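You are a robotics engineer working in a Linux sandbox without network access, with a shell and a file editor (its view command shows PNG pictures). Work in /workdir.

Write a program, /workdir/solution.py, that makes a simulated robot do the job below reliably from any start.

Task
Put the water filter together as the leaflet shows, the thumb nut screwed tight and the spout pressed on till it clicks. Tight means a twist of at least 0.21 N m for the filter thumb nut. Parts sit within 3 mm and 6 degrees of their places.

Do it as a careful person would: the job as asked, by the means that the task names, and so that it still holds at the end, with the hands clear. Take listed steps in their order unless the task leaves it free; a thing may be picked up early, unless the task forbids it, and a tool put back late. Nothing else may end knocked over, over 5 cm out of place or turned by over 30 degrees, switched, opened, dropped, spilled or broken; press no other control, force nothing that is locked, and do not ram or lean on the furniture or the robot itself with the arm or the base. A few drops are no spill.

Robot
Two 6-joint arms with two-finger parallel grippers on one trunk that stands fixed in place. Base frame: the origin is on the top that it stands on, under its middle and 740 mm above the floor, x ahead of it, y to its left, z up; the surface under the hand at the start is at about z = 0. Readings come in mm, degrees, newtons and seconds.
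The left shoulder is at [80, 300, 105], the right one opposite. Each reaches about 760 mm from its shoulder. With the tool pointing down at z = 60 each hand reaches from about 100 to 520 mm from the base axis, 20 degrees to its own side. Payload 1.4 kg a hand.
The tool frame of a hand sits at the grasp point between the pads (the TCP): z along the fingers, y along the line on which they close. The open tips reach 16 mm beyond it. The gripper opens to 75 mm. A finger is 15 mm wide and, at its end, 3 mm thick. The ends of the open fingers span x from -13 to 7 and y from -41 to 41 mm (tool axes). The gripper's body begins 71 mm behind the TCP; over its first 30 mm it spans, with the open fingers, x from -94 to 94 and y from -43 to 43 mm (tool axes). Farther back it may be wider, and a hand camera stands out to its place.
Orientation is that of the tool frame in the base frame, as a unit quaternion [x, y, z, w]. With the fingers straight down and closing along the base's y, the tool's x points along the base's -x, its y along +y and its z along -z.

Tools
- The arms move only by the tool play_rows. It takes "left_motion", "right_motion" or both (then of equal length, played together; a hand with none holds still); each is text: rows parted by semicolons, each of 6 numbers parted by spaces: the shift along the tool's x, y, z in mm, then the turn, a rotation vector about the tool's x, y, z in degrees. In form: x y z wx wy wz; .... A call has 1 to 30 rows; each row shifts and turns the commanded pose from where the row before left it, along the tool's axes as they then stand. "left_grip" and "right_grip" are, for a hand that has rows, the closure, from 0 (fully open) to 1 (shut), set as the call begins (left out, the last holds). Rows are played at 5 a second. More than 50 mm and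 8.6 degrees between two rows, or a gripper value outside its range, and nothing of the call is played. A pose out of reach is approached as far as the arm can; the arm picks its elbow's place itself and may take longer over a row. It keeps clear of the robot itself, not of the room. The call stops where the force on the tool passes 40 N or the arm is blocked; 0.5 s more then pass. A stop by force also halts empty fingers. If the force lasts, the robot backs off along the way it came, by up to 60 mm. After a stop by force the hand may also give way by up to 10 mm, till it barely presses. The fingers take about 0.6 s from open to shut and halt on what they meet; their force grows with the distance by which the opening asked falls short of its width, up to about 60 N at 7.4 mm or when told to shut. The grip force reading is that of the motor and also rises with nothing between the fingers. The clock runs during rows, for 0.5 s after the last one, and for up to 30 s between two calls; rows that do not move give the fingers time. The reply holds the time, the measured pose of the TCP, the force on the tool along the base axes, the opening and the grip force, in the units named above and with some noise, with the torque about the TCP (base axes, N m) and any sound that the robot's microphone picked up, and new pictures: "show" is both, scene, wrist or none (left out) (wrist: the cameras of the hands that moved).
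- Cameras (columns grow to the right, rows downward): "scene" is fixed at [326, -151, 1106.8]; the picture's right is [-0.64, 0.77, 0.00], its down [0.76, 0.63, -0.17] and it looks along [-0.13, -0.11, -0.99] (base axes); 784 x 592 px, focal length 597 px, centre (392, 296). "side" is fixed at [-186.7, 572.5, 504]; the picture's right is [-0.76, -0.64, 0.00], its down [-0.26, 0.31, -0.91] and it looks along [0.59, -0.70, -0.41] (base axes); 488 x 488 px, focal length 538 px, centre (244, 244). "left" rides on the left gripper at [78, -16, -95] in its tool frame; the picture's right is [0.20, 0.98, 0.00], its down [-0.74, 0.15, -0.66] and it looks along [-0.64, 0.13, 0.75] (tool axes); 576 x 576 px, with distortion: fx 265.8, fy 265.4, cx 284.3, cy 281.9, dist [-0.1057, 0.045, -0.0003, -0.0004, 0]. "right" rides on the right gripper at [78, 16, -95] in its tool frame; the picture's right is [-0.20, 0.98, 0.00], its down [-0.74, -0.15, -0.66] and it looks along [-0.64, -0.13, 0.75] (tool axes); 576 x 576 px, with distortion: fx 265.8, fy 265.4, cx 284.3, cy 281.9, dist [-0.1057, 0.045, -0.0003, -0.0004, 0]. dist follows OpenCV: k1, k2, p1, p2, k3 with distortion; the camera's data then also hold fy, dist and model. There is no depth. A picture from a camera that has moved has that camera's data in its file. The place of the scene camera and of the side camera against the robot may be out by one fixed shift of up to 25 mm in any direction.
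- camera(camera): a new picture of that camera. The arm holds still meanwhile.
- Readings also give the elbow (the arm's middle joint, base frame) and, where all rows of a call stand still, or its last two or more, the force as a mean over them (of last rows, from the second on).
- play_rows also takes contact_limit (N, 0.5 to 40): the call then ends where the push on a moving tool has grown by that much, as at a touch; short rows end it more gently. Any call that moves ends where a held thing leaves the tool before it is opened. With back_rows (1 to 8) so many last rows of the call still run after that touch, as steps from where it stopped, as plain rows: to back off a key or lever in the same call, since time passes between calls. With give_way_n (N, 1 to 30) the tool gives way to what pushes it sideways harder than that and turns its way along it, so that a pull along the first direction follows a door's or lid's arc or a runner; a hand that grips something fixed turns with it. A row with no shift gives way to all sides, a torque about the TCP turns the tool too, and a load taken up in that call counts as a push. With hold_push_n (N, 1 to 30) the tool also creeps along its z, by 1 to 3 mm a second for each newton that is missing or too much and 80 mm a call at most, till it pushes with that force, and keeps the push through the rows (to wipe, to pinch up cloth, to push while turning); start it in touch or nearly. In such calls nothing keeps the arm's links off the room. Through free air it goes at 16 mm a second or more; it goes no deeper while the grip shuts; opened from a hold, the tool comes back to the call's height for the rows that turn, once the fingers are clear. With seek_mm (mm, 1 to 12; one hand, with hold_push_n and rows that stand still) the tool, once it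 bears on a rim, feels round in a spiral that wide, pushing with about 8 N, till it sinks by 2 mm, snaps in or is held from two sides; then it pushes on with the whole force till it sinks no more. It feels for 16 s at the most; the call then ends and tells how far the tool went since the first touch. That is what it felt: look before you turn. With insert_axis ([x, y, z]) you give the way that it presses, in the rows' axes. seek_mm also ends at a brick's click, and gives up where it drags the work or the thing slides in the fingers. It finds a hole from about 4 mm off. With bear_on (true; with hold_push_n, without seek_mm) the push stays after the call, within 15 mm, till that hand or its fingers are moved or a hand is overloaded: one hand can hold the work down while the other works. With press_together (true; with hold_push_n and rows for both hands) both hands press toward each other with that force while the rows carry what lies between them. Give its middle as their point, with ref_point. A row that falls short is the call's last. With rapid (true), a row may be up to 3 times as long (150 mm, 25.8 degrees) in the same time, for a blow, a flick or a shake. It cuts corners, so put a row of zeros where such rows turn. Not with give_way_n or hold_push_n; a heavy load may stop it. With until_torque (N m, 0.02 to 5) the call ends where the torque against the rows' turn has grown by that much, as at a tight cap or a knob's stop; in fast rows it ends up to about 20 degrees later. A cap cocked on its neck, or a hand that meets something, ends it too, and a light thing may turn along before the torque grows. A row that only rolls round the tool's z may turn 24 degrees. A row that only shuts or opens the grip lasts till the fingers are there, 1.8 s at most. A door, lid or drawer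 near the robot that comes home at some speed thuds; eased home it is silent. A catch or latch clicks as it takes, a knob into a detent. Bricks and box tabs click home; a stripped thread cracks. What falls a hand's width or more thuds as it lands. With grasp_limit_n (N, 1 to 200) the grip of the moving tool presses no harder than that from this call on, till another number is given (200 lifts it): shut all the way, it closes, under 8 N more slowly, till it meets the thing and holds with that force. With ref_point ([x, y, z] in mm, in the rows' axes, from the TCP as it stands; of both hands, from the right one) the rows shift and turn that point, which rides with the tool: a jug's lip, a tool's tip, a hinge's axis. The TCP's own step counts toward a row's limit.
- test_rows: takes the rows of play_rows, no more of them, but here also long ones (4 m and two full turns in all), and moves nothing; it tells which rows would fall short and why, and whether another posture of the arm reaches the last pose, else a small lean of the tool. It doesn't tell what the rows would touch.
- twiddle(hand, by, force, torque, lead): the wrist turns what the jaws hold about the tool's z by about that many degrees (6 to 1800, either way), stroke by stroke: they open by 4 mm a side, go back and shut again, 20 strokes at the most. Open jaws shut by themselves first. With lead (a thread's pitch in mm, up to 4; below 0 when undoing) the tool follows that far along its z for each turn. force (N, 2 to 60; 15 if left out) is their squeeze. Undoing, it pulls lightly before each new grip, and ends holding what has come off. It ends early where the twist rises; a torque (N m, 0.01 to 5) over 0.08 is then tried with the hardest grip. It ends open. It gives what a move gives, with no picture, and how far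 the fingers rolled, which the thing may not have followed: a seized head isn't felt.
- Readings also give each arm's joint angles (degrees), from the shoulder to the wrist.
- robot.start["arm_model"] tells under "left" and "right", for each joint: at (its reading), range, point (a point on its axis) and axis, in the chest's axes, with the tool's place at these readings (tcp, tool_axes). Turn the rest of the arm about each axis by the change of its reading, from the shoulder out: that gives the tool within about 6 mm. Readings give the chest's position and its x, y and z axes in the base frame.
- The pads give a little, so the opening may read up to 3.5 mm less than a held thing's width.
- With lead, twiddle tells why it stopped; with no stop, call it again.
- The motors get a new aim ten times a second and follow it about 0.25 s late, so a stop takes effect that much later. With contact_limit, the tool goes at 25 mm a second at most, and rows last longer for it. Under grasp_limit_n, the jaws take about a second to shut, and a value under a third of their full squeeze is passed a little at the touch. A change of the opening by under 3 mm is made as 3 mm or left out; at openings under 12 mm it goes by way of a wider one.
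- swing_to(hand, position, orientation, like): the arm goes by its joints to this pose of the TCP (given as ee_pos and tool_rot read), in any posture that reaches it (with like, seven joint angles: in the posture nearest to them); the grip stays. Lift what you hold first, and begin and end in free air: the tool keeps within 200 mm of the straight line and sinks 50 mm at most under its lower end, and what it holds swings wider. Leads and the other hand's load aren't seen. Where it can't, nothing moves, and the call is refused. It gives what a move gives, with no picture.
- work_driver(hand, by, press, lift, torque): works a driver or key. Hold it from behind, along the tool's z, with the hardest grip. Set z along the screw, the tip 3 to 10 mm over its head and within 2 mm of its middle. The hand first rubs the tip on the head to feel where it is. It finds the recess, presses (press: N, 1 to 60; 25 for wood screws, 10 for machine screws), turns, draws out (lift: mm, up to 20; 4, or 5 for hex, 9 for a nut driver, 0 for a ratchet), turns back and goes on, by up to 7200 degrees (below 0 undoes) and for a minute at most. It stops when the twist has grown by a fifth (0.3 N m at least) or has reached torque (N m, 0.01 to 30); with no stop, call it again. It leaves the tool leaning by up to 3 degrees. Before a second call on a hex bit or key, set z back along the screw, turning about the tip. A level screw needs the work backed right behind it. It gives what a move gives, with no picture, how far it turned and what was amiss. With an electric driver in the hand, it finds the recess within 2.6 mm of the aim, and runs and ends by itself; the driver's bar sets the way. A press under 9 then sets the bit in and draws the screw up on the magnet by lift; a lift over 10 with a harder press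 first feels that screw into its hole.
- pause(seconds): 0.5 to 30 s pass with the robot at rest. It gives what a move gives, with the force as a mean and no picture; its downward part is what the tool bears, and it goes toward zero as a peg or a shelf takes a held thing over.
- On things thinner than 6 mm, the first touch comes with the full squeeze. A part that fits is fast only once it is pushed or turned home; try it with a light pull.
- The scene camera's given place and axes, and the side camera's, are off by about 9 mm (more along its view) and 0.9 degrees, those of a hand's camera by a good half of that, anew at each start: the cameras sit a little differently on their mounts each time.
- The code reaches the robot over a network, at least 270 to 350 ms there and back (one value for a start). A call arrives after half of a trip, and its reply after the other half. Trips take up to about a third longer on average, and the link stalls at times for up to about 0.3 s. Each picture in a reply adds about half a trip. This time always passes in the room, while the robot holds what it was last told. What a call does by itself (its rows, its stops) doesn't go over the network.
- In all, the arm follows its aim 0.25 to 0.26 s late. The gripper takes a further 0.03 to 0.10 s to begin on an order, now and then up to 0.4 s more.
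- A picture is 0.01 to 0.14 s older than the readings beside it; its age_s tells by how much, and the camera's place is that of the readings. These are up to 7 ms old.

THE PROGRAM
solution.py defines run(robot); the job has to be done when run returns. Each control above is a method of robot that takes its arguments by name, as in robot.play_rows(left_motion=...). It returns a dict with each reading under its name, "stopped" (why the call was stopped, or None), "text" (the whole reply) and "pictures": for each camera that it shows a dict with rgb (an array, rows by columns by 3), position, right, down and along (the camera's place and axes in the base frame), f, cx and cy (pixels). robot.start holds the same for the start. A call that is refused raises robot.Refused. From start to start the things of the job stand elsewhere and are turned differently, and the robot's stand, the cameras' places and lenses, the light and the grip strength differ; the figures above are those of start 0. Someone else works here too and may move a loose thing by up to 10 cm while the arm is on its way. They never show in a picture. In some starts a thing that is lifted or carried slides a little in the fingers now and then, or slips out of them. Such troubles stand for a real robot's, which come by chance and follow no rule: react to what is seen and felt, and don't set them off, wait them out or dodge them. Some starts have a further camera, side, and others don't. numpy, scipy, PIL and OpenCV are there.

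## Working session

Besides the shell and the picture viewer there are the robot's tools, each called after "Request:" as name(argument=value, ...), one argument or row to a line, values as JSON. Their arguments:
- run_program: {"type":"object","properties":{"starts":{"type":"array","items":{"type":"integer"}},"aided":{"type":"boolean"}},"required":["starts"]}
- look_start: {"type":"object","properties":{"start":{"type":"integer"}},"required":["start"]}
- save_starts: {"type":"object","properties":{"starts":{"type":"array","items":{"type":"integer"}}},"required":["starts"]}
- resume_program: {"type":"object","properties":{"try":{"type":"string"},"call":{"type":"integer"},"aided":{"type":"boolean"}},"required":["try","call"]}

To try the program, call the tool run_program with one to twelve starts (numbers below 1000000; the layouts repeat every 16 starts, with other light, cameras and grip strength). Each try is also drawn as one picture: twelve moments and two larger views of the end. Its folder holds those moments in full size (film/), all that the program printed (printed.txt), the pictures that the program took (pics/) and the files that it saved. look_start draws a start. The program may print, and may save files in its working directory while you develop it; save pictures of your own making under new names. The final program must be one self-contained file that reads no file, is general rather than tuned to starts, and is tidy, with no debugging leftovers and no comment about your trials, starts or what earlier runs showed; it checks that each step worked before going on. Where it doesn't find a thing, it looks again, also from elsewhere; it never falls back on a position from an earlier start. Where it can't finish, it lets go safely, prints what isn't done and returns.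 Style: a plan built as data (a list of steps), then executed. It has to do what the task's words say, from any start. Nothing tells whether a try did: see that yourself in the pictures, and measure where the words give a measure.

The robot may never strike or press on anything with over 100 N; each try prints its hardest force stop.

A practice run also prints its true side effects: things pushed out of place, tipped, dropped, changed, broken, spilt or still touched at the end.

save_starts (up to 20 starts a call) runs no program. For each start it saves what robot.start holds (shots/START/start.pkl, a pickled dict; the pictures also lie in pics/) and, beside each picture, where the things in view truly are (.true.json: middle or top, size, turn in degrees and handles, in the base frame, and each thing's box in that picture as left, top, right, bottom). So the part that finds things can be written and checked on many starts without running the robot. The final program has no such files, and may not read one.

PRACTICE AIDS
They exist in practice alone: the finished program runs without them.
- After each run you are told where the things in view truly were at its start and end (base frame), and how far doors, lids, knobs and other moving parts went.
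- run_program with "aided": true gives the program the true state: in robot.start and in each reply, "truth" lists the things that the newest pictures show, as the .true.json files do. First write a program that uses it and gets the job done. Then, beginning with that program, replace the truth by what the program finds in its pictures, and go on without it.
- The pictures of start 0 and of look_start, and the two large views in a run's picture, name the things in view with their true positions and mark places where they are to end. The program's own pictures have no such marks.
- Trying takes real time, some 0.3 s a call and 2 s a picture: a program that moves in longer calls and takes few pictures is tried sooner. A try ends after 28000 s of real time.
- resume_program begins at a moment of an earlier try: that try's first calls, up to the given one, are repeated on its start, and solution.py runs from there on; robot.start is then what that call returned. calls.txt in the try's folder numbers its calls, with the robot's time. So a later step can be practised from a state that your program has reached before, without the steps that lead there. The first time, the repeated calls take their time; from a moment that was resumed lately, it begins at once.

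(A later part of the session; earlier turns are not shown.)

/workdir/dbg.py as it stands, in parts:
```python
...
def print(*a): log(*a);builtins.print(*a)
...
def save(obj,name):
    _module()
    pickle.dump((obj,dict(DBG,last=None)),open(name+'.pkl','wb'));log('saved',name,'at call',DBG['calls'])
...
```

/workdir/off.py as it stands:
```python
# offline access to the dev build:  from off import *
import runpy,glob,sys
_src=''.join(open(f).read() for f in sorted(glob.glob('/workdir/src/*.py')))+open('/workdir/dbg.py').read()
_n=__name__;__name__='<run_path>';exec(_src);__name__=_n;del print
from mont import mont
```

```bash
cd /workdir && sed -n 280,318p src/h_job.py; cat src/i_plan.py; cat src/e_sight.py
```

```text
            if merit < -3.0:
                self.put_back()
                raise Mishap("the %s cannot be fitted as it is held" % thing.kind)
            cell.travel(arm, pose * hold)
            self.watch()
            if self.base.found and self.astride(thing) < 12.0:
                return
        raise Mishap("the base does not show under the %s" % thing.kind)

    def enter(self, z, slack):
        """Centre the held part over its pin, lower it to a height, and see that it has gone on."""
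        arm, thing, top = self.arm, self.arm.held, self.axis(self.arm.held)[1]
        self.lower(top + 8.0)
        seen = self.watch()
        if self.base.doubted or self.astride(thing) > 8.0:
            raise Mishap("the %s is no longer over its place" % thing.kind)
        if self.astride(thing) > 0.7 or self.offset(thing)[2] > top + 9.0:
            arm.settle(self.over(top + 5.0), thing.local.origin, [0.9, 0.9, 4.0])
            note_offset(self, arm, "settled")
        down = self.slide(z, slack)
        if seen > self.watch() and thing.kind not in FAINT:
            self.put_back()
            raise Mishap("the %s no longer shows in the fingers" % thing.kind)
        if not down or not self.threaded(thing):
            self.lift_off()
            raise Mishap("the %s has missed its pin" % thing.kind)

    def slide(self, z, slack):
        """Lower the held part to within `slack` of a height, centring it anew where it catches; tell whether it got there."""
        thing = self.arm.held
        sight = bearing(thing.pose.origin - self.arm.camera.pose.origin)
        for k, (far, way) in enumerate(PROBES):
            if k:
                self.lower(self.offset(thing)[2] + 6.0)
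                self.watch()
            if z > self.offset(thing)[2] or self.lower(z, far * heading(sight + way), free=slack + 1.0) < slack:
                return True
        return False

# ---------------------------------------------------------------- the plan

PLAN = [
    ("find the parts", Job.survey, ()),
    ("fit the seal ring", Job.thread, ("ring", 22.0)),
    ("fit the first strainer disc", Job.thread, ("disc", 22.0)),
    ("fit the carbon cartridge", Job.thread, ("carbon cartridge", 29.0)),
    ("fit the second strainer disc", Job.thread, ("disc", 59.0)),
    ("fit the resin cartridge", Job.thread, ("resin cartridge", 66.0)),
    ("fit the third strainer disc", Job.thread, ("disc", 96.0)),
    ("fit the mineral cartridge", Job.thread, ("mineral cartridge", 103.0)),
    ("fit the sleeve", Job.thread, ("sleeve", 26.0)),
    ("fit the lid", Job.thread, ("lid", 136.0)),
    ("set the thumb nut on the rod", Job.thread, ("nut", NUT_START)),
    ("run the thumb nut down", Job.run_down, ()),
    ("screw the thumb nut tight", Job.tighten, ()),
    ("set the spout on its nipple", Job.thread, ("spout", SPOUT_SEAT + 1.0)),
    ("press the spout on", Job.press_spout, ()),
    ("take the hands clear", Job.withdraw, ()),
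]
ATTEMPTS = 6


def carry_out(job, label, action, arguments):
    """Do one step, starting it anew after a mishap."""
    for attempt in range(ATTEMPTS):
        try:
            if attempt:
                job.regroup()
            return action(job, *arguments)
        except Mishap as mishap:
            print("%s: %s" % (label, mishap))
    raise Trouble("it went wrong %d times" % ATTEMPTS)


def run(robot):
    job = Job(Cell(robot))
    for done, step in enumerate(PLAN):
        try:
            carry_out(job, *step)
        except (Trouble, robot.Refused) as trouble:
            print("Stopped: %s. Not done: %s." % (trouble, "; ".join(label for label, _, _ in PLAN[done:])))
            with suppress(Trouble, robot.Refused):
                job.leave_off()
            return
    print("The water filter is assembled.")


# ---------------------------------------------------------------- fitting shapes to pictures

def lying(shift, yaw=0.0, tilt=0.03):
    """The uncertainty of a thing that rests on a level surface."""
    return np.array([shift, shift, 0.1, tilt, tilt, yaw])


class Thing(Frame):
    def __init__(self, belief, kind, pose, spread, parent=None, shape=None):
        super().__init__(belief, pose, spread, parent)
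        self.kind, self.shape = kind, shape or SHAPES[kind]
        self.match = self.shown = 0.0
        self.found = self.confirmed = self.doubted = self.fallen = False
        self.clues, self.stray = [], 150.0

    def doubt(self, stray=150.0):
        """Note that it is not where it was, but probably within that distance."""
        if not self.doubted:
            self.clues, self.stray = [], stray
        self.doubted = True

    def standing(self):
        """Whether it rests on the table or on other things, and is not in a hand."""
        return self.parent is None or isinstance(self.parent, Thing)

    def middle(self):
        return self.pose(self.shape.height / 2.0 * EZ)


class Outline:
    """The edge pieces of one thing that show in a view, and how they move with the belief."""

    def __init__(self, view, thing, others):
        eye, pose = view.camera.pose, thing.pose
        points, facing = thing.shape.facing(pose.inverse()(eye.origin))
        points = pose(points)
        seen = eye.inverse()(points)
        free = facing & (seen[:, 2] > 15.0) & ((sample(view.open, view.project(seen)[None])[0] > 0.99) | (thing is view.in_front))
        for other in others:
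            if free.any() and other.shape.tubes:
                back = other.pose.inverse()
                slack = -0.7 if other is thing or thing.parent is other or thing.parent is other.parent is not None else 2.0
                free[free] = ~other.shape.hides(back(eye.origin), back(points[free]), slack)
        self.thing, self.count, self.share = thing, free.sum(), free.sum() / max(facing.sum(), 1)
        if self.count:
            halves = thing.shape.pieces[free, 3:6] @ pose.axes.T @ eye.axes
            self.pixels, self.along, self.normals = view.trace(seen[free], halves)
            if thing.kind == "base" and np.linalg.norm(self.along, axis=1).sum() > 125.0:
                self.share = max(self.share, 0.3)
            slopes = np.stack([view.project(seen[free] + 0.01 * axis) - self.pixels for axis in eye.axes], -1) * 100.0
            lever = (points[free] - pose.origin)[:, None]
            relative = thing.jacobian() - levered(view.camera.jacobian(), pose.origin - eye.origin)
            self.motion = np.concatenate([slopes, np.radians(np.cross(lever, slopes))], -1) @ relative


def outlines(view, things, others):
    found = [Outline(view, thing, others) for thing in things]
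    return [outline for outline in found if outline.count >= 10]


def coat_factor(view, shape, pixels_of):
    """Between 0.25 and 1: how well the picture has the shape's colours at `pixels_of` its spots."""
    factor = 1.0
    for colour, spots in shape.coats:
        coat = sample(view.colours()[colour], pixels_of(spots)).mean(1)
        factor = factor * (0.25 + 0.75 * ramp(coat, 0.05, 0.65)) ** (1.0 / len(shape.coats))
    return factor


def rough_step(cover, view, lines):
    """A draw from the belief that lays some outlines onto the picture's edges, by sampling."""
    random = np.random.default_rng(len(lines))
    values, vectors = np.linalg.eigh(cover)
    root = vectors * np.sqrt(np.maximum(values, 0.0))
    picks = [random.permutation(line.count)[:max(120 // len(lines), 36)] for line in lines]
    motions = [line.motion[pick] @ root for line, pick in zip(lines, picks)]
    across = np.vstack([np.einsum("ka,kan->kn", line.normals[pick], motion) for line, pick, motion in zip(lines, picks, motions)])
    _, sizes, ways = np.linalg.svd(across / np.sqrt(len(across)), False)
    if np.linalg.norm(sizes) < 0.7:
        return np.zeros(len(root))
    sizes, ways = sizes[sizes > 0.2][:7], ways[sizes > 0.2][:7]
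    best, width = np.zeros((1, len(sizes))), np.full(len(sizes), 1.4)
    for blur in [b for b in (6.0, 6.0, 4.0, 3.0, 2.0) if b < 1.5 * np.linalg.norm(sizes)] + [1.4, 1.0, 0.7]:
        draws = np.vstack([best, best[random.integers(len(best), size=1500)] + random.normal(size=(1500, len(sizes))) * width])
        score = 0.0
        for line, pick, motion in zip(lines, picks, motions):
            shifts = (draws @ (motion @ ways.T).reshape(-1, len(sizes)).T).reshape(len(draws), -1, 2)
            support = view.edge_support(line.pixels[pick] + shifts, line.normals[pick], blur, line.thing.shape.gains).mean(1)
            if sizes[0] > 6.0:
                seen = view.camera.pose.inverse() * line.thing.pose
                support *= coat_factor(view, line.thing.shape, lambda spots: view.project(seen(spots)) + shifts.mean(1)[:, None])
            score = score + support / len(lines)
        best = draws[np.argsort(0.004 * np.sum(draws ** 2, 1) - score)[:30]]
        width = np.minimum(0.7, (0.5 if blur < 6.0 else 0.8) * blur / sizes)
    return root @ ways.T @ best[0]


def refine(belief, view, things, others, prior, total, spreads):
    """Gauss-Newton on the edges, the belief being `total` away from its prior; gives both anew."""
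    cover = prior
    for spread in spreads:
        rows, offsets, weights = [], [], []
        for line in outlines(view, things, others):
            offset, weight = view.nearest_edges(line.pixels, line.along, line.normals, spread, line.thing.shape.gains)
            line.thing.match = np.mean((np.abs(offset) < 1.2 * spread) * ramp(weight, 0.2, 0.6))
            rows.append(np.einsum("ka,kan->kn", line.normals, line.motion))
            offsets.append(offset)
            weights.append(weight / (line.thing.shape.fuzz ** 2 * (1.0 + line.count / 25.0)))
        if not rows:
            break
        rows, offsets, weights = np.vstack(rows), np.concatenate(offsets), np.concatenate(weights)
        step = np.zeros(len(total))
        for _ in range(3):
            weighted = rows.T * (weights / (1.0 + ((offsets - rows @ step) / (0.7 * spread)) ** 2))
            cover = np.linalg.solve(np.eye(len(total)) + prior @ (weighted @ rows), prior)
            step = cover @ (weighted @ (offsets + rows @ total)) - total
        belief.shift(step)
        total = total + step
    view.eye = view.camera.pose
    return (cover + cover.T) / 2.0, total


def absorb(belief, view, things, others):
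    """Match the things all together and the rest one by one; update the belief with those found."""
    prior, total, found = belief.cover.copy(), np.zeros(len(belief.cover)), []
    for thing in things:
        line = Outline(view, thing, others)
        thing.match, thing.found = 0.0, False
        near = np.linalg.norm(thing.pose(0.7 * thing.shape.height * EZ) - view.eye.origin) < 1.7 * view.focal[0]
        thing.shown = line.share * (near and line.count >= 16 and not (thing.fallen and thing.doubted))
    shown = sorted((thing for thing in things if thing.shown > 0.25), key=lambda thing: (thing.kind in FAINT, thing.kind == "tray", thing.shown < 0.7))
    trusted = [thing for thing in shown if thing.standing() and not thing.doubted and (thing.confirmed or thing.kind != "tray")]
    tries = [(trusted, 0.0)] + [([thing], 0.0) for thing in shown]
    tries += [([thing], 1.0) for thing in shown if thing.shown > 0.5 and not thing.parent]
    for group, nudge in tries:
        lines = outlines(view, [thing for thing in group if not thing.found], others)
        if not lines:
            continue
        group, extra = [line.thing for line in lines], np.zeros(len(total))
        extra[group[0].slots] = (nudge * lying(4.0, 5.0 * group[0].shape.turned)) ** 2
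        loose = belief.cover + np.diag(extra)
        step = rough_step(loose, view, lines)
        belief.shift(step)
        cover, step = refine(belief, view, group, others, loose, step, (1.6, 1.1, 0.8))
        good = [line.thing for line in lines if line.thing.match > line.thing.shape.least + 0.1 * nudge + max(5.0 / line.count - 0.15, 0.0)]
        if 2 * len(good) < len(group):
            belief.shift(-step)
            continue
        if len(good) < len(group):
            cover, step = refine(belief, view, good, others, loose, step, (1.0, 0.8))
        belief.cover, prior, total, found = cover, prior + np.diag(extra), total + step, found + good
        for thing in good:
            thing.found = True
    belief.cover, _ = refine(belief, view, found, others, prior, total, (1.0, 0.8))


def unexplained(view, things):
    """The same view with the things that are known left out."""
    rest = copy(view)
    rest.open, rest.maps = view.open.copy(), {"colours": view.colours()}
    for thing in things:
        points = (view.eye.inverse() * thing.pose)(thing.shape.pieces[:, :3])
        if thing.kind == "tray":
            for point, pixel in zip(points, view.project(points)):
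                if point[2] > 40.0:
                    cv2.circle(rest.open, pixel.astype(int), int(1.0 + 8.0 * view.focal[0] / np.linalg.norm(point)), 0.0, -1)
        elif thing.kind not in ("ribs", "spout") and points[:, 2].min() > 20.0:
            rest.block(points[(thing.shape.pieces[:, 2] < 40.0) | (thing.kind != "base")])
    return rest


def likeness(views, shape, axes, origins, blur, most):
    """How well some views show the shape at each of some places that lie close together.

    The lower, middle and upper third of the outline all have to show; `blur` is in mm.
    """
    support, room, count = np.zeros((3, len(origins), 3))
    for view in views:
        eye = view.eye
        back = eye.inverse()
        points, facing = shape.facing(axes.T @ (eye.origin - origins.mean(0)))
        pick = np.flatnonzero(facing)
        pick = pick[np.argsort(shape.pieces[pick, 2], kind="stable")][np.linspace(0, len(pick) - 1, most).astype(int)]
        pixels, _, normals = view.trace(back(origins[:, None] + points[pick] @ axes.T), shape.pieces[pick, 3:6] @ axes.T @ eye.axes)
        width = 2.0 ** np.round(np.log2(np.clip(blur * view.focal[0] / np.linalg.norm(eye.origin - origins.mean(0)), 0.5, 8.0)))
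        free = sample(view.open, pixels)
        coat = coat_factor(view, shape, lambda spots: view.project(back(origins[:, None] + spots @ axes.T)))
        support += ((view.edge_support(pixels, normals, width, shape.gains) * free).T * coat).T.reshape(len(origins), 3, -1).mean(2)
        room += free.reshape(len(origins), 3, -1).mean(2)
        count += 1.0
    return np.prod(np.maximum(support / np.maximum(room, 0.7 * count ** 0.7), 0.02), 1) ** (1.0 / 3.0)


def sightings(views, shape, posture, low, high, rest):
    """The best places (score, pose) for a shape in a posture between two corners, best first.

    `rest` turns points of the table into the places at which the thing could stand there.
    """
    def scores(origins, yaw, blur, most):
        pose = Pose(turn(EZ, yaw)) * posture
        return likeness(views, shape, pose.axes, origins + pose.origin, blur * step, most)

    span = shape.turns if posture is UPRIGHT else (360.0, 12.0 if shape.height > 50.0 else 30.0)
    turns = np.arange(0.0, *span) if span else np.zeros(1)
    step = float(np.clip(shape.radius / 6.0, 3.0 if posture is UPRIGHT else 5.0, 12.0))
    tile = np.mgrid[:16, :16, :1].reshape(3, -1).T * step
    seeds = []
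    for corner in np.mgrid[low[0]:high[0]:16 * step, low[1]:high[1]:16 * step].reshape(2, -1).T:
        origins = tile + at_height(corner, 0.0)
        origins = rest(origins[np.all(origins[:, :2] < high[:2], 1)])
        origins = origins[views[-1].shows(origins)]
        for yaw in turns if len(origins) else ():
            score = scores(origins, yaw, 0.4, 48)
            seeds += [(score[k], origins[k], yaw) for k in np.argsort(-score)[:3]]
    seeds.sort(key=lambda seed: -seed[0])
    tried, found = [], []
    for _, origin, yaw in seeds:
        if len(found) < 8 and all(np.linalg.norm(origin - o) > 2.5 * step or abs(wrap(yaw - y)) > 65.0 for o, y in tried):
            tried.append((origin, yaw))
            for share, blur, wide in ((0.5, 0.2, 2), (0.2, 0.08, 10), (0.08, 0.0, 2)):
                origins = origin + (np.mgrid[-2:3, -2:3, :1].reshape(3, -1).T * share * step)
                yaws = yaw + (np.arange(-wide, wide + 1) * share * span[1] if span else turns)
                table = np.array([scores(origins, y, blur, 150) for y in yaws])
                i, k = np.unravel_index(np.argmax(table), table.shape)
                origin, yaw = origins[k], yaws[i]
            found.append((table.max(), Pose(turn(EZ, yaw), origin) * posture))
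    return sorted(found, key=lambda pair: -pair[0])
```

```bash
cd /workdir && cat src/d_shapes.py src/c_view.py; cat t27.py replay.py
```

```text
# ---------------------------------------------------------------- shapes

class Shape:
    """Edges of a thing as short pieces, and the upright tubes that it fills.

    A piece with a radius is the outline of a round bar. An edge shows where one of its two
    faces is turned to the camera; a soft edge only where the other one is turned away.
    `gains` weigh the steps in brightness, red to green and yellow to blue at its edges,
    `fuzz` is the error of their place in pixels, and `least` the share of them that has to match.
    """

    def __init__(self, height, radius, turns=None, gains=(1.0, 1.0, 1.0), fuzz=0.5, least=0.55):
        self.height, self.radius, self.gains, self.fuzz, self.least = height, radius, gains, fuzz, least
        self.turns, self.turned = turns, turns is not None
        self.pieces = np.zeros((0, 14))
        self.tubes = []
        self.hull = []
        self.coats = []
        self.postures = []

    def curve(self, points, radius=0.0, faces=None):
        points = np.asarray(points, float)
        half = np.diff(points, axis=0) / 2.0
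        outward = np.cross(half, EZ) / np.linalg.norm(half, axis=1, keepdims=True)
        normals = {"up": EZ + 0 * half, "down": -EZ + 0 * half, "out": outward, "in": -outward, "any": 0 * half}
        first, second, *soft = (faces or "any any").split()
        for signed in (radius, -radius) if radius else (0.0,):
            rows = np.c_[points[:-1] + half, half, np.full(len(half), signed), normals[first], normals[second], np.full(len(half), len(soft))]
            self.pieces = np.vstack([self.pieces, rows])
        return self

    def circle(self, radius, z, faces=None, x=0.0, bar=0.0, density=1.3):
        count = int(np.clip(radius * density, 10, 40))
        return self.curve([heading(a) * radius / np.cos(np.pi / count) + [x, 0.0, z]
                           for a in np.linspace(0.0, 360.0, count + 1)], bar, faces)

    def bar(self, radius, low, high, x=0.0, step=6.0):
        count = max(int((high - low) / step + 0.5), 1)
        return self.curve([[x, 0.0, z] for z in np.linspace(low, high, count + 1)], radius)

    def solid(self, radius, low, high, x=0.0, bore=0.0):
        self.tubes.append((x, bore, radius, low, high))
        return self

    def post(self, radius, low, high, x=0.0, bore=0.0, foot="out down", chamfer=0.0):
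        self.bar(radius, low, high, x).circle(radius - chamfer, high, "up out", x)
        if foot:
            self.circle(radius - chamfer, low, foot, x)
        if bore:
            self.circle(bore, high, "up up", x)
        return self.solid(radius, low, high, x, bore)

    def oblong(self, length, width, corner, z, faces, x=0.0, step=8.0):
        """A rectangle with round corners."""
        points = []
        for k, (sx, sy) in enumerate([(1, 1), (-1, 1), (-1, -1), (1, -1)]):
            centre = np.array([x + sx * (length / 2 - corner), sy * (width / 2 - corner), z])
            points += [centre + corner * heading(90 * k + a) for a in np.linspace(0, 90, 6)]
            side = (width if k % 2 else length) - 2 * corner
            shares = np.linspace(0, side, int(side / step) + 1)[1:-1]
            points += list(points[-1] + np.outer(shares, heading(90 * k + 180)))
        return self.curve(points + points[:1], 0.0, faces)

    def paint(self, colour, radii, z, x=0.0, count=8):
        """Points on circles at which the thing has this colour."""
        self.coats.append((colour, np.array([heading(a + 20.0 * r) * r + [x, 0.0, z] for r in radii
                                             for a in np.arange(count) * 360.0 / count])))
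        return self

    def bulk(self, radius, low, high, x=0.0):
        """Room that the hand has to keep out of, though it hides nothing."""
        self.hull.append((x, 0.0, radius, low, high))
        return self

    def topples(self, height, tilt=90.0, spins=(0.0,)):
        """It may also lie on its side, with the middle of its axis at this height."""
        self.postures = [Pose(turn(EY, tilt) @ turn(EZ, spin), height * EZ) * Pose(None, -self.height / 2.0 * EZ) for spin in spins]
        return self

    def facing(self, eye):
        """Edge points and whether they show, for an eye given in the shape's own axes."""
        middle, half, radius = self.pieces[:, :3], self.pieces[:, 3:6], self.pieces[:, 6:7]
        sight = eye - middle
        sight = sight / np.linalg.norm(sight, axis=-1, keepdims=True)
        across = np.cross(half, sight)
        breadth = np.linalg.norm(across, axis=-1, keepdims=True)
        away, toward = np.sort([np.sum(sight * self.pieces[:, k:k + 3], -1) for k in (7, 10)], axis=0)
        turned = (toward > 0.08) & ((away < 0.05) | (self.pieces[:, 13] == 0.0))
        plain = ~self.pieces[:, 7:].any(1)
        slanted = breadth[..., 0] > 0.25 * np.linalg.norm(half, axis=1)
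        return middle + radius * across / (breadth + 1e-9), (plain | turned) & slanted

    def hides(self, eye, points, slack):
        """Which of the points, given in the shape's own axes, lie behind its tubes."""
        hidden = np.zeros(len(points), bool)
        ray = eye - points
        ray[:, 2] += 1e-9
        for x, inner, outer, low, high in self.tubes:
            ends = np.sort((np.array([[low - slack], [high + slack]]) - points[:, 2]) / ray[:, 2], axis=0)
            ends = np.clip(ends, 0.0, 1.0)
            flat = points[:, :2] - [x, 0.0]
            nearest = np.clip(-np.sum(flat * ray[:, :2], 1) / np.sum(ray[:, :2] ** 2, 1), *ends)
            reach = [np.linalg.norm(flat + t[:, None] * ray[:, :2], axis=1) for t in (*ends, nearest)]
            hidden |= (ends[1] > ends[0]) & (reach[2] < outer + slack) & (np.maximum(*reach[:2]) > inner - slack)
        return hidden


def cartridge(colour, radius, bore):
    return Shape(30.0, 22.0).post(radius, 0.2, 29.8, bore=bore).paint(colour, (11, 17), 30.0).topples(radius)


def disc_shape():
    shape = Shape(7.0, 22.0, gains=(0.3, 1.0, 2.0)).bar(22.1, 1.0, 6.0).solid(22.0, 0.6, 6.85, bore=6.5)
    return shape.circle(22.0, 6.85, "up out soft", density=2.0).circle(21.85, 0.6, "out down", density=2.0).paint("blue", (8, 20), 7.0)


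def sleeve_shape():
    shape = Shape(116.0, 28.0, gains=(2.5, 2.5, 2.5), fuzz=1.3, least=0.46).bar(28.0, 0.0, 115.0)
    return shape.circle(27.8, 115.3).circle(27.9, 0.0, "out out").bulk(28.0, 0.0, 116.0).topples(28.0)


def plate_shape():
    """The base without its rod."""
    shape = Shape(164.0, 70.0, (360.0, 15.0)).oblong(149.2, 99.4, 26.0, 20.1, "up out", 19.5).oblong(148.0, 98.8, 26.0, 0.2, "out out", 19.5)
    shape.post(35.0, 22.0, 31.9, bore=30.4, foot="out out").post(3.1, 27.0, 38.7, NIPPLE, foot=None).circle(9.9, 25.5, "up up", NIPPLE)
    return shape.paint("white", (41,), 22.0).paint("white", (17,), 22.0, NIPPLE).bulk(55.0, 0.0, 22.0).bulk(55.0, 0.0, 22.0, 42.0)


def base_shape():
    shape = plate_shape().bar(5.9, 28.0, 131.0).circle(5.8, 131.0, "up out soft").solid(5.9, 28.0, 131.0)
    return shape.bar(3.9, 137.0, 162.0).circle(3.9, 134.6, "out out").circle(3.0, 164.0, "up out").solid(3.9, 131.0, 163.5)


def spout_shape():
    shape = Shape(120.0, 14.0, (360.0, 30.0)).bar(8.8, 0.0, 24.0).solid(8.8, 0.0, 24.0)
    shape.circle(8.7, 0.2, "out down", density=3.2).circle(8.8, 24.2, "up out", density=2.3)
    shape.bar(3.7, 30.0, 96.0, step=11.0).solid(3.7, 24.0, 102.0)
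    shape.bar(3.7, 88.0, 96.0, 40.4).circle(3.7, 87.5, "out down", 40.4).solid(3.7, 87.5, 102.0, 40.4)
    arch = np.array([[20.2 - 20.2 * np.cos(a), 0.0, 96.0 + 20.2 * np.sin(a)] for a in np.linspace(0, np.pi, 11)])
    for x, _, z in arch[2:-2]:
        shape.solid(3.2, z - 2.5, z + 2.5, x)
    return shape.curve(arch, 3.7).bulk(4.0, 108.0, 119.0, 11.0).bulk(4.0, 108.0, 119.0, 29.0).topples(6.9, 93.0, (90.0, -90.0))


def finger_shape(gap, side):
    """The outlines of both fingers as the hand's own camera sees them."""
    lines = [(-1, (-4.3, 0.4, 17.9), (-55.6, -2.6, -39.0), 20), (-1, (4.9, -7.3, -9.3), (4.8, -3.1, 13.9), 6),
             (-1, (5.1, -25.1, -53.2), (5.2, -8.7, -14.4), 16), (-1, (4.8, -25.4, -60.4), (4.9, -25.3, -54.4), 4),
             (1, (-49.7, 2.1, -33.4), (-7.6, -0.5, 13.1), 18), (1, (-4.5, 0.0, 15.5), (3.4, 0.1, 15.8), 3),
             (1, (5.2, 2.9, 13.5), (5.3, 6.9, -9.8), 8), (1, (5.6, 8.3, -14.7), (5.6, 22.1, -47.4), 14),
             (1, (4.6, 23.6, -50.1), (4.3, 23.9, -62.7), 6)]
    shape = Shape(0.0, 0.0)
    for finger, start, end, count in lines:
        shape.curve((np.linspace(start, end, count + 1) + [0.0, finger * gap / 2, 0.0]) * [1, side, 1])
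    return shape


def hand_blocks(gap):
    """The hand as a few convex blocks, in the tool's axes."""
    tip = np.array([[-5, 0, 17], [5, 0, 17], [5, 3.5, 17], [-5, 3.5, 17], [6, 9, -12], [-60, 0, -42], [6, 0, -72]])
    root = np.array([[6, 9, -12], [6, 26, -53], [6, 27, -72], [-60, 0, -42], [-60, 25, -72], [-75, 0, -72], [6, 0, -72]])
    body = np.array([[x, y, z] for x in (-94, 0) for y in (-60, -30, 0, 30, 60) for z in (-62, -110)], float)
    return [(block + [0, gap / 2, 0]) * [1, finger, 1] for block in (tip, root) for finger in (-1, 1)] + [body]


def hand_balls(gap, side):
    """The hand as balls (x, y, z, radius) in the tool's axes."""
    finger = np.array([[2, 1.5, 14, 2], [-3, 1.5, 14, 2], [2, 2.5, 5, 3], [-10, 2.5, 6, 3], [1, 3.5, -8, 4], [-21, 3.5, -8, 4],
                       [-1, 7, -24, 7], [-18, 7, -24, 7], [-33, 7, -24, 7], [-4, 11, -42, 10], [-26, 11, -42, 10],
                       [-48, 11, -42, 10], [-6, 14, -58, 12], [-34, 14, -58, 12], [-62, 14, -58, 12]], float)
    body = [[x, y, -75.0, 13.0] for x in np.linspace(-82, -6, 6) for y in np.linspace(-33, 33, 5)]
    rest = [[-44, 0, -125, 45], [-44, 0, -170, 45], [25, 5 * -side, -125, 14], [55, 10 * -side, -115, 14], [84, 16 * -side, -103, 19]]
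    return np.vstack([(finger + [0, gap / 2, 0, 0]) * [1, f, 1, 1] for f in (-1, 1)] + [body, rest])


OPEN = 75.0
TIPS = np.array([-2.0, 0.0, 11.0])
NIPPLE = 72.0
FAINT = ("sleeve", "spout")
TRAY_FLOOR, RIBS = 6.0, 13.0
SHAPES = {
    "tray": Shape(18.0, 110.0, (180.0, 7.5), (0.5, 0.5, 0.5)).oblong(225.4, 265.9, 13.0, 17.6, "in in", step=14.0)
    .oblong(223.2, 265.5, 13.0, 0.7, "out out", step=14.0).paint("slate", (35, 70, 100), TRAY_FLOOR, count=12),
    "ribs": Shape(RIBS, 0.0).curve([[9.0, -28.0, RIBS], [9.0, 28.0, RIBS]]).curve([[-9.0, -28.0, RIBS], [-9.0, 28.0, RIBS]]),
    "base": base_shape(),
    "plate": plate_shape(),
    "ring": Shape(4.0, 28.0).circle(25.7, 2.2, bar=2.3).paint("red", (26,), 3.0, count=16).bulk(28.0, 0.0, 4.0),
    "disc": disc_shape(),
    "carbon cartridge": cartridge("black", 22.1, 7.1),
    "resin cartridge": cartridge("orange", 22.2, 7.0),
    "mineral cartridge": cartridge("white", 22.3, 6.4),
    "sleeve": sleeve_shape(),
    "lid": Shape(16.0, 29.5).post(29.7, 6.4, 15.1, bore=4.35, chamfer=0.3).paint("white", (12, 25), 16.0),
    "nut": Shape(20.0, 16.0).post(15.85, 3.65, 17.9, chamfer=0.5).paint("black", (7, 12), 18.0).topples(15.85),
    "spout": spout_shape(),
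}


# ---------------------------------------------------------------- pictures

TONES = np.array([[0.3, 0.5, 0.2], [0.8, -0.8, 0.0], [0.35, 0.35, -0.7]], np.float32)


def told_pose(picture):
    u, _, v = np.linalg.svd(np.array([picture["right"], picture["down"], picture["along"]], float).T)
    return Pose(u @ v, picture["position"])


def sample(image, pixels):
    """Values of an image at an array of (column, row) pairs with two leading axes."""
    return cv2.remap(image, pixels.astype(np.float32), None, cv2.INTER_LINEAR, borderMode=cv2.BORDER_REPLICATE)


def ramp(value, low, high):
    return np.clip((value - low) / (high - low), 0.0, 1.0)


class View:
    """A picture with its lens, prepared for measuring edges and colours."""

    def __init__(self, picture, camera):
        self.rgb, self.camera, self.eye = np.asarray(picture["rgb"]), camera, camera.pose
        self.focal = np.array([picture["f"], picture.get("fy", picture["f"])], float)
        self.centre = np.array([picture["cx"], picture["cy"]], float) - 0.5
        self.radial = np.array(picture.get("dist", [0.0, 0.0])[:2], float)
        self.smooth = cv2.GaussianBlur(self.rgb.astype(np.float32), (0, 0), 0.7)
        self.tones = cv2.transform(np.sqrt(self.smooth + 8.0) * 16.0, TONES)
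        self.open = np.pad(np.ones(np.array(self.rgb.shape[:2]) - 8, np.float32), 4)
        self.maps, self.in_front = {}, None

    def project(self, points):
        """Pixels of points given in the camera's axes."""
        flat = points[..., :2] / np.maximum(points[..., 2:], 1.0)
        r2 = np.minimum(flat[..., :1] ** 2 + flat[..., 1:] ** 2, 4.0)
        return flat * (1 + self.radial[0] * r2 + self.radial[1] * r2 ** 2) * self.focal + self.centre

    def shows(self, points):
        """Which points of the room lie in the picture, at a size that is worth searching."""
        seen = self.eye.inverse()(points)
        pixels = self.project(seen)
        return ((seen[:, 2] > 40.0) & (np.linalg.norm(seen, axis=1) < 2.3 * self.focal[0])
                & np.all((pixels > 0.0) & (pixels < self.open.shape[::-1]), 1))

    def trace(self, points, halves):
        """Pixels, half lengths (as vectors) and normals of edge pieces given in the camera's axes."""
        pixels = self.project(points)
        along = (self.project(points + 0.1 * halves) - pixels) * 10.0
        return pixels, along, along[..., ::-1] * [1.0, -1.0] / (np.linalg.norm(along, axis=-1, keepdims=True) + 1e-9)

    def block(self, points):
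        """Leave out of all measuring what lies behind the hull of these points (camera's axes)."""
        hull = cv2.convexHull(np.clip(self.project(points), -3000, 3000).astype(np.int32))
        cv2.fillConvexPoly(self.open, hull, 0.0)
        cv2.polylines(self.open, [hull], True, 0.0, 6)

    def nearest_edges(self, pixels, along, normals, spread, gains):
        """For each piece, the offset of the likeliest edge along its normal and a weight for it."""
        reach = np.ceil(2.5 * spread + 2.0)
        offsets = np.arange(-reach, reach + 0.01, 0.5)
        line = pixels[:, None] + offsets[:, None] * normals[:, None]
        profile = sum(sample(self.smooth, line + k * along[:, None]) for k in np.linspace(-0.8, 0.8, 5)) / 5.0 + 8.0
        profile = (5.3 * profile ** 1.5 / profile.mean(1, keepdims=True)) @ TONES.T * gains
        strength = np.linalg.norm(profile[:, 2:] - profile[:, :-2], axis=-1)
        before, here, after = strength[:, :-2], strength[:, 1:-1], strength[:, 2:]
        peak = (here > before) & (here >= after)
        place = offsets[2:-2] + 0.25 * (before - after) / np.minimum(before - 2 * here + after, -1e-6) * peak
        clear = np.maximum(here ** 2 - 2.0 * sample(self.slopes(gains)[1], pixels[:, None]), 0.0)
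        odds = peak * clear / (clear + 16.0) * (1 + here / 30.0) * np.exp(-0.5 * (place / spread) ** 2)
        pick = np.arange(len(pixels)), np.argmax(odds, 1)
        return place[pick], odds[pick] / (odds.sum(1) + 0.15)

    def slopes(self, gains):
        """Maps of the edges' doubled direction, and of the grain: the energy of slopes that follow no edge."""
        if gains not in self.maps:
            smooth = cv2.GaussianBlur(self.tones, (0, 0), 0.5) * np.float32(gains)
            dx, dy = (cv2.Sobel(smooth, cv2.CV_32F, *d, scale=0.125) for d in ((1, 0), (0, 1)))
            tensor = np.dstack([np.sum(dx * dx - dy * dy, -1), np.sum(2 * dx * dy, -1), np.sum(dx * dx + dy * dy, -1)])
            a, b, energy = cv2.split(cv2.GaussianBlur(tensor, (0, 0), 3.0))
            grain = cv2.erode(energy - np.hypot(a, b), np.ones((9, 9), np.uint8))
            self.maps[gains] = tensor[..., :2] * (self.open / (tensor[..., 2] + 12.0))[..., None], grain
        return self.maps[gains]

    def edge_support(self, pixels, normals, blur, gains):
        """Up to 1 for each piece: how clearly an edge with that normal runs through it."""
        if (gains, blur) not in self.maps:
            self.maps[gains, blur] = cv2.GaussianBlur(self.slopes(gains)[0], (0, 0), blur) * np.hypot(1.0, blur / 2.0)
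        field = sample(self.maps[gains, blur], pixels)
        nx, ny = normals[..., 0], normals[..., 1]
        return np.clip(field[..., 0] * (nx * nx - ny * ny) + field[..., 1] * 2 * nx * ny, -0.1, 1.0)

    def colours(self):
        """For each colour name, a map of how well the pixels answer to it."""
        if "colours" not in self.maps:
            pixels = self.smooth[::6, ::6].reshape(-1, 3)
            light = pixels.mean(1)
            plain = (np.ptp(pixels, axis=1) < 0.25 * light) & (light > np.median(light))
            grey = np.median(pixels[plain], axis=0) if plain.any() else np.full(3, 170.0)
            hue, rich, value = cv2.split(cv2.cvtColor((self.smooth + 5.0) / grey.astype(np.float32), cv2.COLOR_RGB2HSV))
            dull = ramp(rich, 0.6, 0.4)
            self.maps["colours"] = {
                "red": ramp(np.abs(wrap(hue)), 22, 12) * ramp(rich, 0.25, 0.45),
                "orange": ramp(np.abs(hue - 30), 20, 13) * ramp(rich, 0.3, 0.5),
                "blue": ramp(np.abs(hue - 218), 30, 18) * ramp(rich, 0.3, 0.5),
                "white": ramp(value, 0.8, 1.1) * ramp(rich, 0.3, 0.2),
                "black": ramp(value, 0.55, 0.3) * dull,
                "slate": ramp(value, 0.9, 0.7) * ramp(value, 0.1, 0.2) * dull * ramp(np.abs(hue - 205), 70, 45)}
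        return self.maps["colours"]


exec(open('off.py').read());exec(open('replay.py').read().replace('from off import *',''))
def log(*a):
    if str(a[1])=='spotted' and DBG['n']==0 and not os.environ.get('V') and a[2] not in('tray','base'): return
    builtins.print(*a)
_s=sightings
def sightings(views,shape,posture,*a):
    f=_s(views,shape,posture,*a)
    if shape is SHAPES['spout']: log('      spout',len(views),[('%.2f'%s,np.round(p.origin[:2])) for s,p in f[:2]],'single',[('%.2f'%s,np.round(p.origin[:2])) for s,p in _s(views[-1:],shape,posture,*a)[:2]])
    return f
for r in sys.argv[2:]: report(play(r,int(sys.argv[1])))
from off import *
import json,re
from PIL import Image
class Tape:
    def __init__(s,d):
        n=int(d.split('start')[-1]);s.start=pickle.load(open(d+'/start.pkl' if os.path.exists(d+'/start.pkl') else f'/workdir/shots/{n}/start.pkl','rb'));s.d=d;s.looks=set(map(int,re.findall(r'look \d+ c(\d+)',open(d+'/log.txt').read())))
        fh=open(d+'/joints.pkl','rb');s.J={}
        while True:
            try: r=pickle.load(fh);s.J[r[1]]=r
            except EOFError: break
        s.pics=[f for f in sorted(glob.glob(d+'/pics/*.png')) if '/000_' not in f]
        s.kinds=[l.split()[-1] for l in open(d+'/calls.txt') if l.strip()]
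        s.truth=pickle.load(open(sorted(glob.glob(d+'/v*.pkl'))[-1],'rb'))[-1]
    def pic(s,f):
        j=json.load(open(f[:-4]+'.json'));k=f[:-4].split('_')[-1];p=dict(s.start['pictures'][k]);p['rgb']=np.array(Image.open(f).convert('RGB'));return p
    def camera(s,camera): return {'pictures':{'scene':s.now}}
    def events(s,cell):
        pics=list(s.pics);last={}
        for c,kind in enumerate(s.kinds,1):
            if kind=='camera':
                s.now=s.pic(pics.pop(0));yield None
            else:
                name,_,ok,cmd,q,F,T=s.J[c];arm=[a for a in cell.arms if a.name==name][0];p=Kinematics.forward(q)
                rep={name+'_tool_rot':Rotation.from_matrix(p.axes).as_quat(),name+'_ee_pos':p.origin+arm.stand,name+'_finger_gap':75.,name+'_ft_force':F,name+'_torque':T}
                look=c in s.looks
                if look: rep['pictures']={name:s.pic(pics.pop(0))}
                arm.moved(rep)
                if look: yield arm
def play(d,limit=99,hook=None):
    global log
    T=Tape('/workdir/runs/'+d);DBG.update(n=0,truth=T.truth);os.chdir('/tmp')
    Arm.send=lambda *a,**k:True
    cell=Cell(T)
    for k,arm in enumerate(T.events(cell)):
        if hook: hook(cell,arm,k)
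        cell.look(arm) if arm else cell.overview()
        if k+1>=limit: break
    return cell
```

```bash
cd /workdir && time OMP_NUM_THREADS=1 python3 t27.py 14 030_start19 2>&1 | cut -c1-330; ls runs | tail -30
```

```text
   spotted base 0.85 [348.7  97.7  -0. ] 179
   spotted tray 0.68 [284.1 412.5  -0. ] 106
   spotted tray 0.66 [ 337.9 -219.9   -0. ] 91
      spout 1 [('0.46', array([378., 343.])), ('0.40', array([377., 343.]))] single [('0.46', array([378., 343.])), ('0.40', array([377., 343.]))]
   look 0 c0 l jump [ 8.1 -1.   2.8 -1.7 -3.4  2.8] tr10 li10 nu6
      spout 2 [('0.40', array([388., 343.])), ('0.35', array([388., 342.]))] single [('0.46', array([366., 337.])), ('0.35', array([369., 338.]))]
   look 1 c0 l jump [ 1.4 -0.1  1.2 -0.  -0.3 -0.8] tr10 li9 nu7 ri10 sl9
      spout 3 [('0.43', array([388., 343.])), ('0.34', array([388., 343.]))] single [('0.47', array([388., 343.])), ('0.47', array([388., 343.]))]
   look 2 c0 l jump [ 1.3  1.2  0.7  0.5 -0.1 -0.4] ba9 tr9 li9 nu8 ri9 sl7
   spotted disc 0.68 [ 268.1 -244.8   13. ] -0
      spout 3 [('0.11', array([ 353., -328.])), ('0.11', array([ 355., -329.]))] single [('0.23', array([ 353., -328.])), ('0.22', array([ 353., -329.]))]
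   look 3 c0 r jump [11.2 -2.5  7.4 -1.2 -4.8  4. ] tr10 mi8 re10 di10 DI5 di6 ca10
      spout 3 [('0.19', array([ 350., -330.])), ('0.19', array([ 347., -265.]))] single [('0.36', array([ 349., -253.])), ('0.35', array([ 348., -252.]))]
   look 4 c0 r jump [-1.6 -1.8  1.7 -0.4 -0.4 -0.3] tr10 mi9 re10 di10 di9 di10 ca8
      spout 3 [('0.19', array([ 352., -327.])), ('0.19', array([ 351., -251.]))] single [('0.22', array([ 365., -200.])), ('0.21', array([ 366., -200.]))]
   look 5 c0 r jump [ 2.1 -1.7 -1.5 -0.7  0.2  0. ] tr9 mi9 re10 di10 di10 di9 ca8
   spotted nut 0.75 [239.5 310.4   6. ] 0
      spout 3 [('0.19', array([377., 343.])), ('0.19', array([372., 343.]))] single [('0.35', array([377., 343.])), ('0.34', array([372., 343.]))]
   look 6 c0 l jump [-0.2 -0.3  0.1 -0.  -0.1 -0. ] tr9 li9 NU7 ri9 sl10
      spout 3 [('0.30', array([371., 341.])), ('0.22', array([373., 342.]))] single [('0.33', array([368., 339.])), ('0.32', array([372., 340.]))]
   look 7 c0 l jump [-0.3  0.3 -0.3  0.1  0.   0.1] tr10 li10 nu8 ri10 sl8
      spout 3 [('0.37', array([391., 343.])), ('0.32', array([378., 342.]))] single [('0.44', array([391., 342.])), ('0.44', array([391., 342.]))]
   look 8 c0 l jump [ 0.7 -0.3  0.1 -0.  -0.1 -0.1] ba9 tr9 li9 nu7 ri10 sl7
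      spout 3 [('0.13', array([ 352., -331.])), ('0.11', array([ 357., -267.]))] single [('0.24', array([ 352., -331.])), ('0.22', array([ 357., -267.]))]
   look 9 c0 r jump [-0.9 -0.1  0.2  0.1  0.   0.1] ba7 tr10 mi9 re10 di10 di10 di9 ca10
      spout 3 [('0.20', array([ 352., -331.])), ('0.18', array([ 355., -332.]))] single [('0.29', array([ 350., -259.])), ('0.29', array([ 350., -255.]))]
   look 10 c0 r jump [ 0.2  0.9  0.1  0.2 -0.1  0.1] tr10 mi10 re10 di10 di10 di10 ca9
      spout 3 [('0.18', array([ 353., -331.])), ('0.17', array([ 358., -264.]))] single [('0.18', array([ 382., -211.])), ('0.16', array([ 379., -210.]))]
   look 11 c0 r jump [-0.  -0.5 -0.5 -0.3  0.1 -0. ] tr10 mi10 re9 di10 di10 di10 ca9
   est-true bas[ 8.8 -3.9 -0.3] tra[ 9.  -2.9  0. ] tra[ 9.1 -3.2 -0.4] lid[ 8.6 -2.6 -0.3] min[ 7.7 -3.9  0.2] res[ 7.8 -3.6 -0.2] dis[ 8.1 -3.5  0. ] dis[ 8.2 -3.5  0.2] dis[ 8.2 -3.6  0.1] nut[ 8.3 -2.8  0. ] car[ 7.6 -3.7  0.3] rin[ 7.4 -2.6  0.1] sle[ 7.7 -2.3  0. ]
024_start5
024_start7
025_start0
025_start4
025_start5
025_start7
026_start0
026_start4
026_start7
027_start7
028_start0
028_start1
028_start2
028_start3
028_start4
028_start5
028_start6
028_start8
029_start10
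029_start11
029_start12
029_start13
029_start14
029_start15
029_start2
029_start4
029_start6
029_start9
030_start16
030_start19
real	0m36.714s
user	0m36.001s
sys	0m0.402s
```

```bash
cd /workdir && ls runs/030_start19/pics | head -20; python3 -c "
from PIL import Image
import glob
fs=sorted(glob.glob('runs/030_start19/pics/*_left.png'))[1:4]
print(fs)
im=Image.new('RGB',(576*3,576))
for i,f in enumerate(fs): im.paste(Image.open(f).convert('RGB'),(576*i,0))
im.save('v/a.png')"
```

```text
000_left.json
000_left.png
000_right.json
000_right.png
000_scene.json
000_scene.png
000_side.json
000_side.png
007_scene.json
007_scene.png
010_left.json
010_left.png
013_left.json
013_left.png
018_left.json
018_left.png
024_right.json
024_right.png
027_right.json
027_right.png
['runs/030_start19/pics/010_left.png', 'runs/030_start19/pics/013_left.png', 'runs/030_start19/pics/018_left.png']
```

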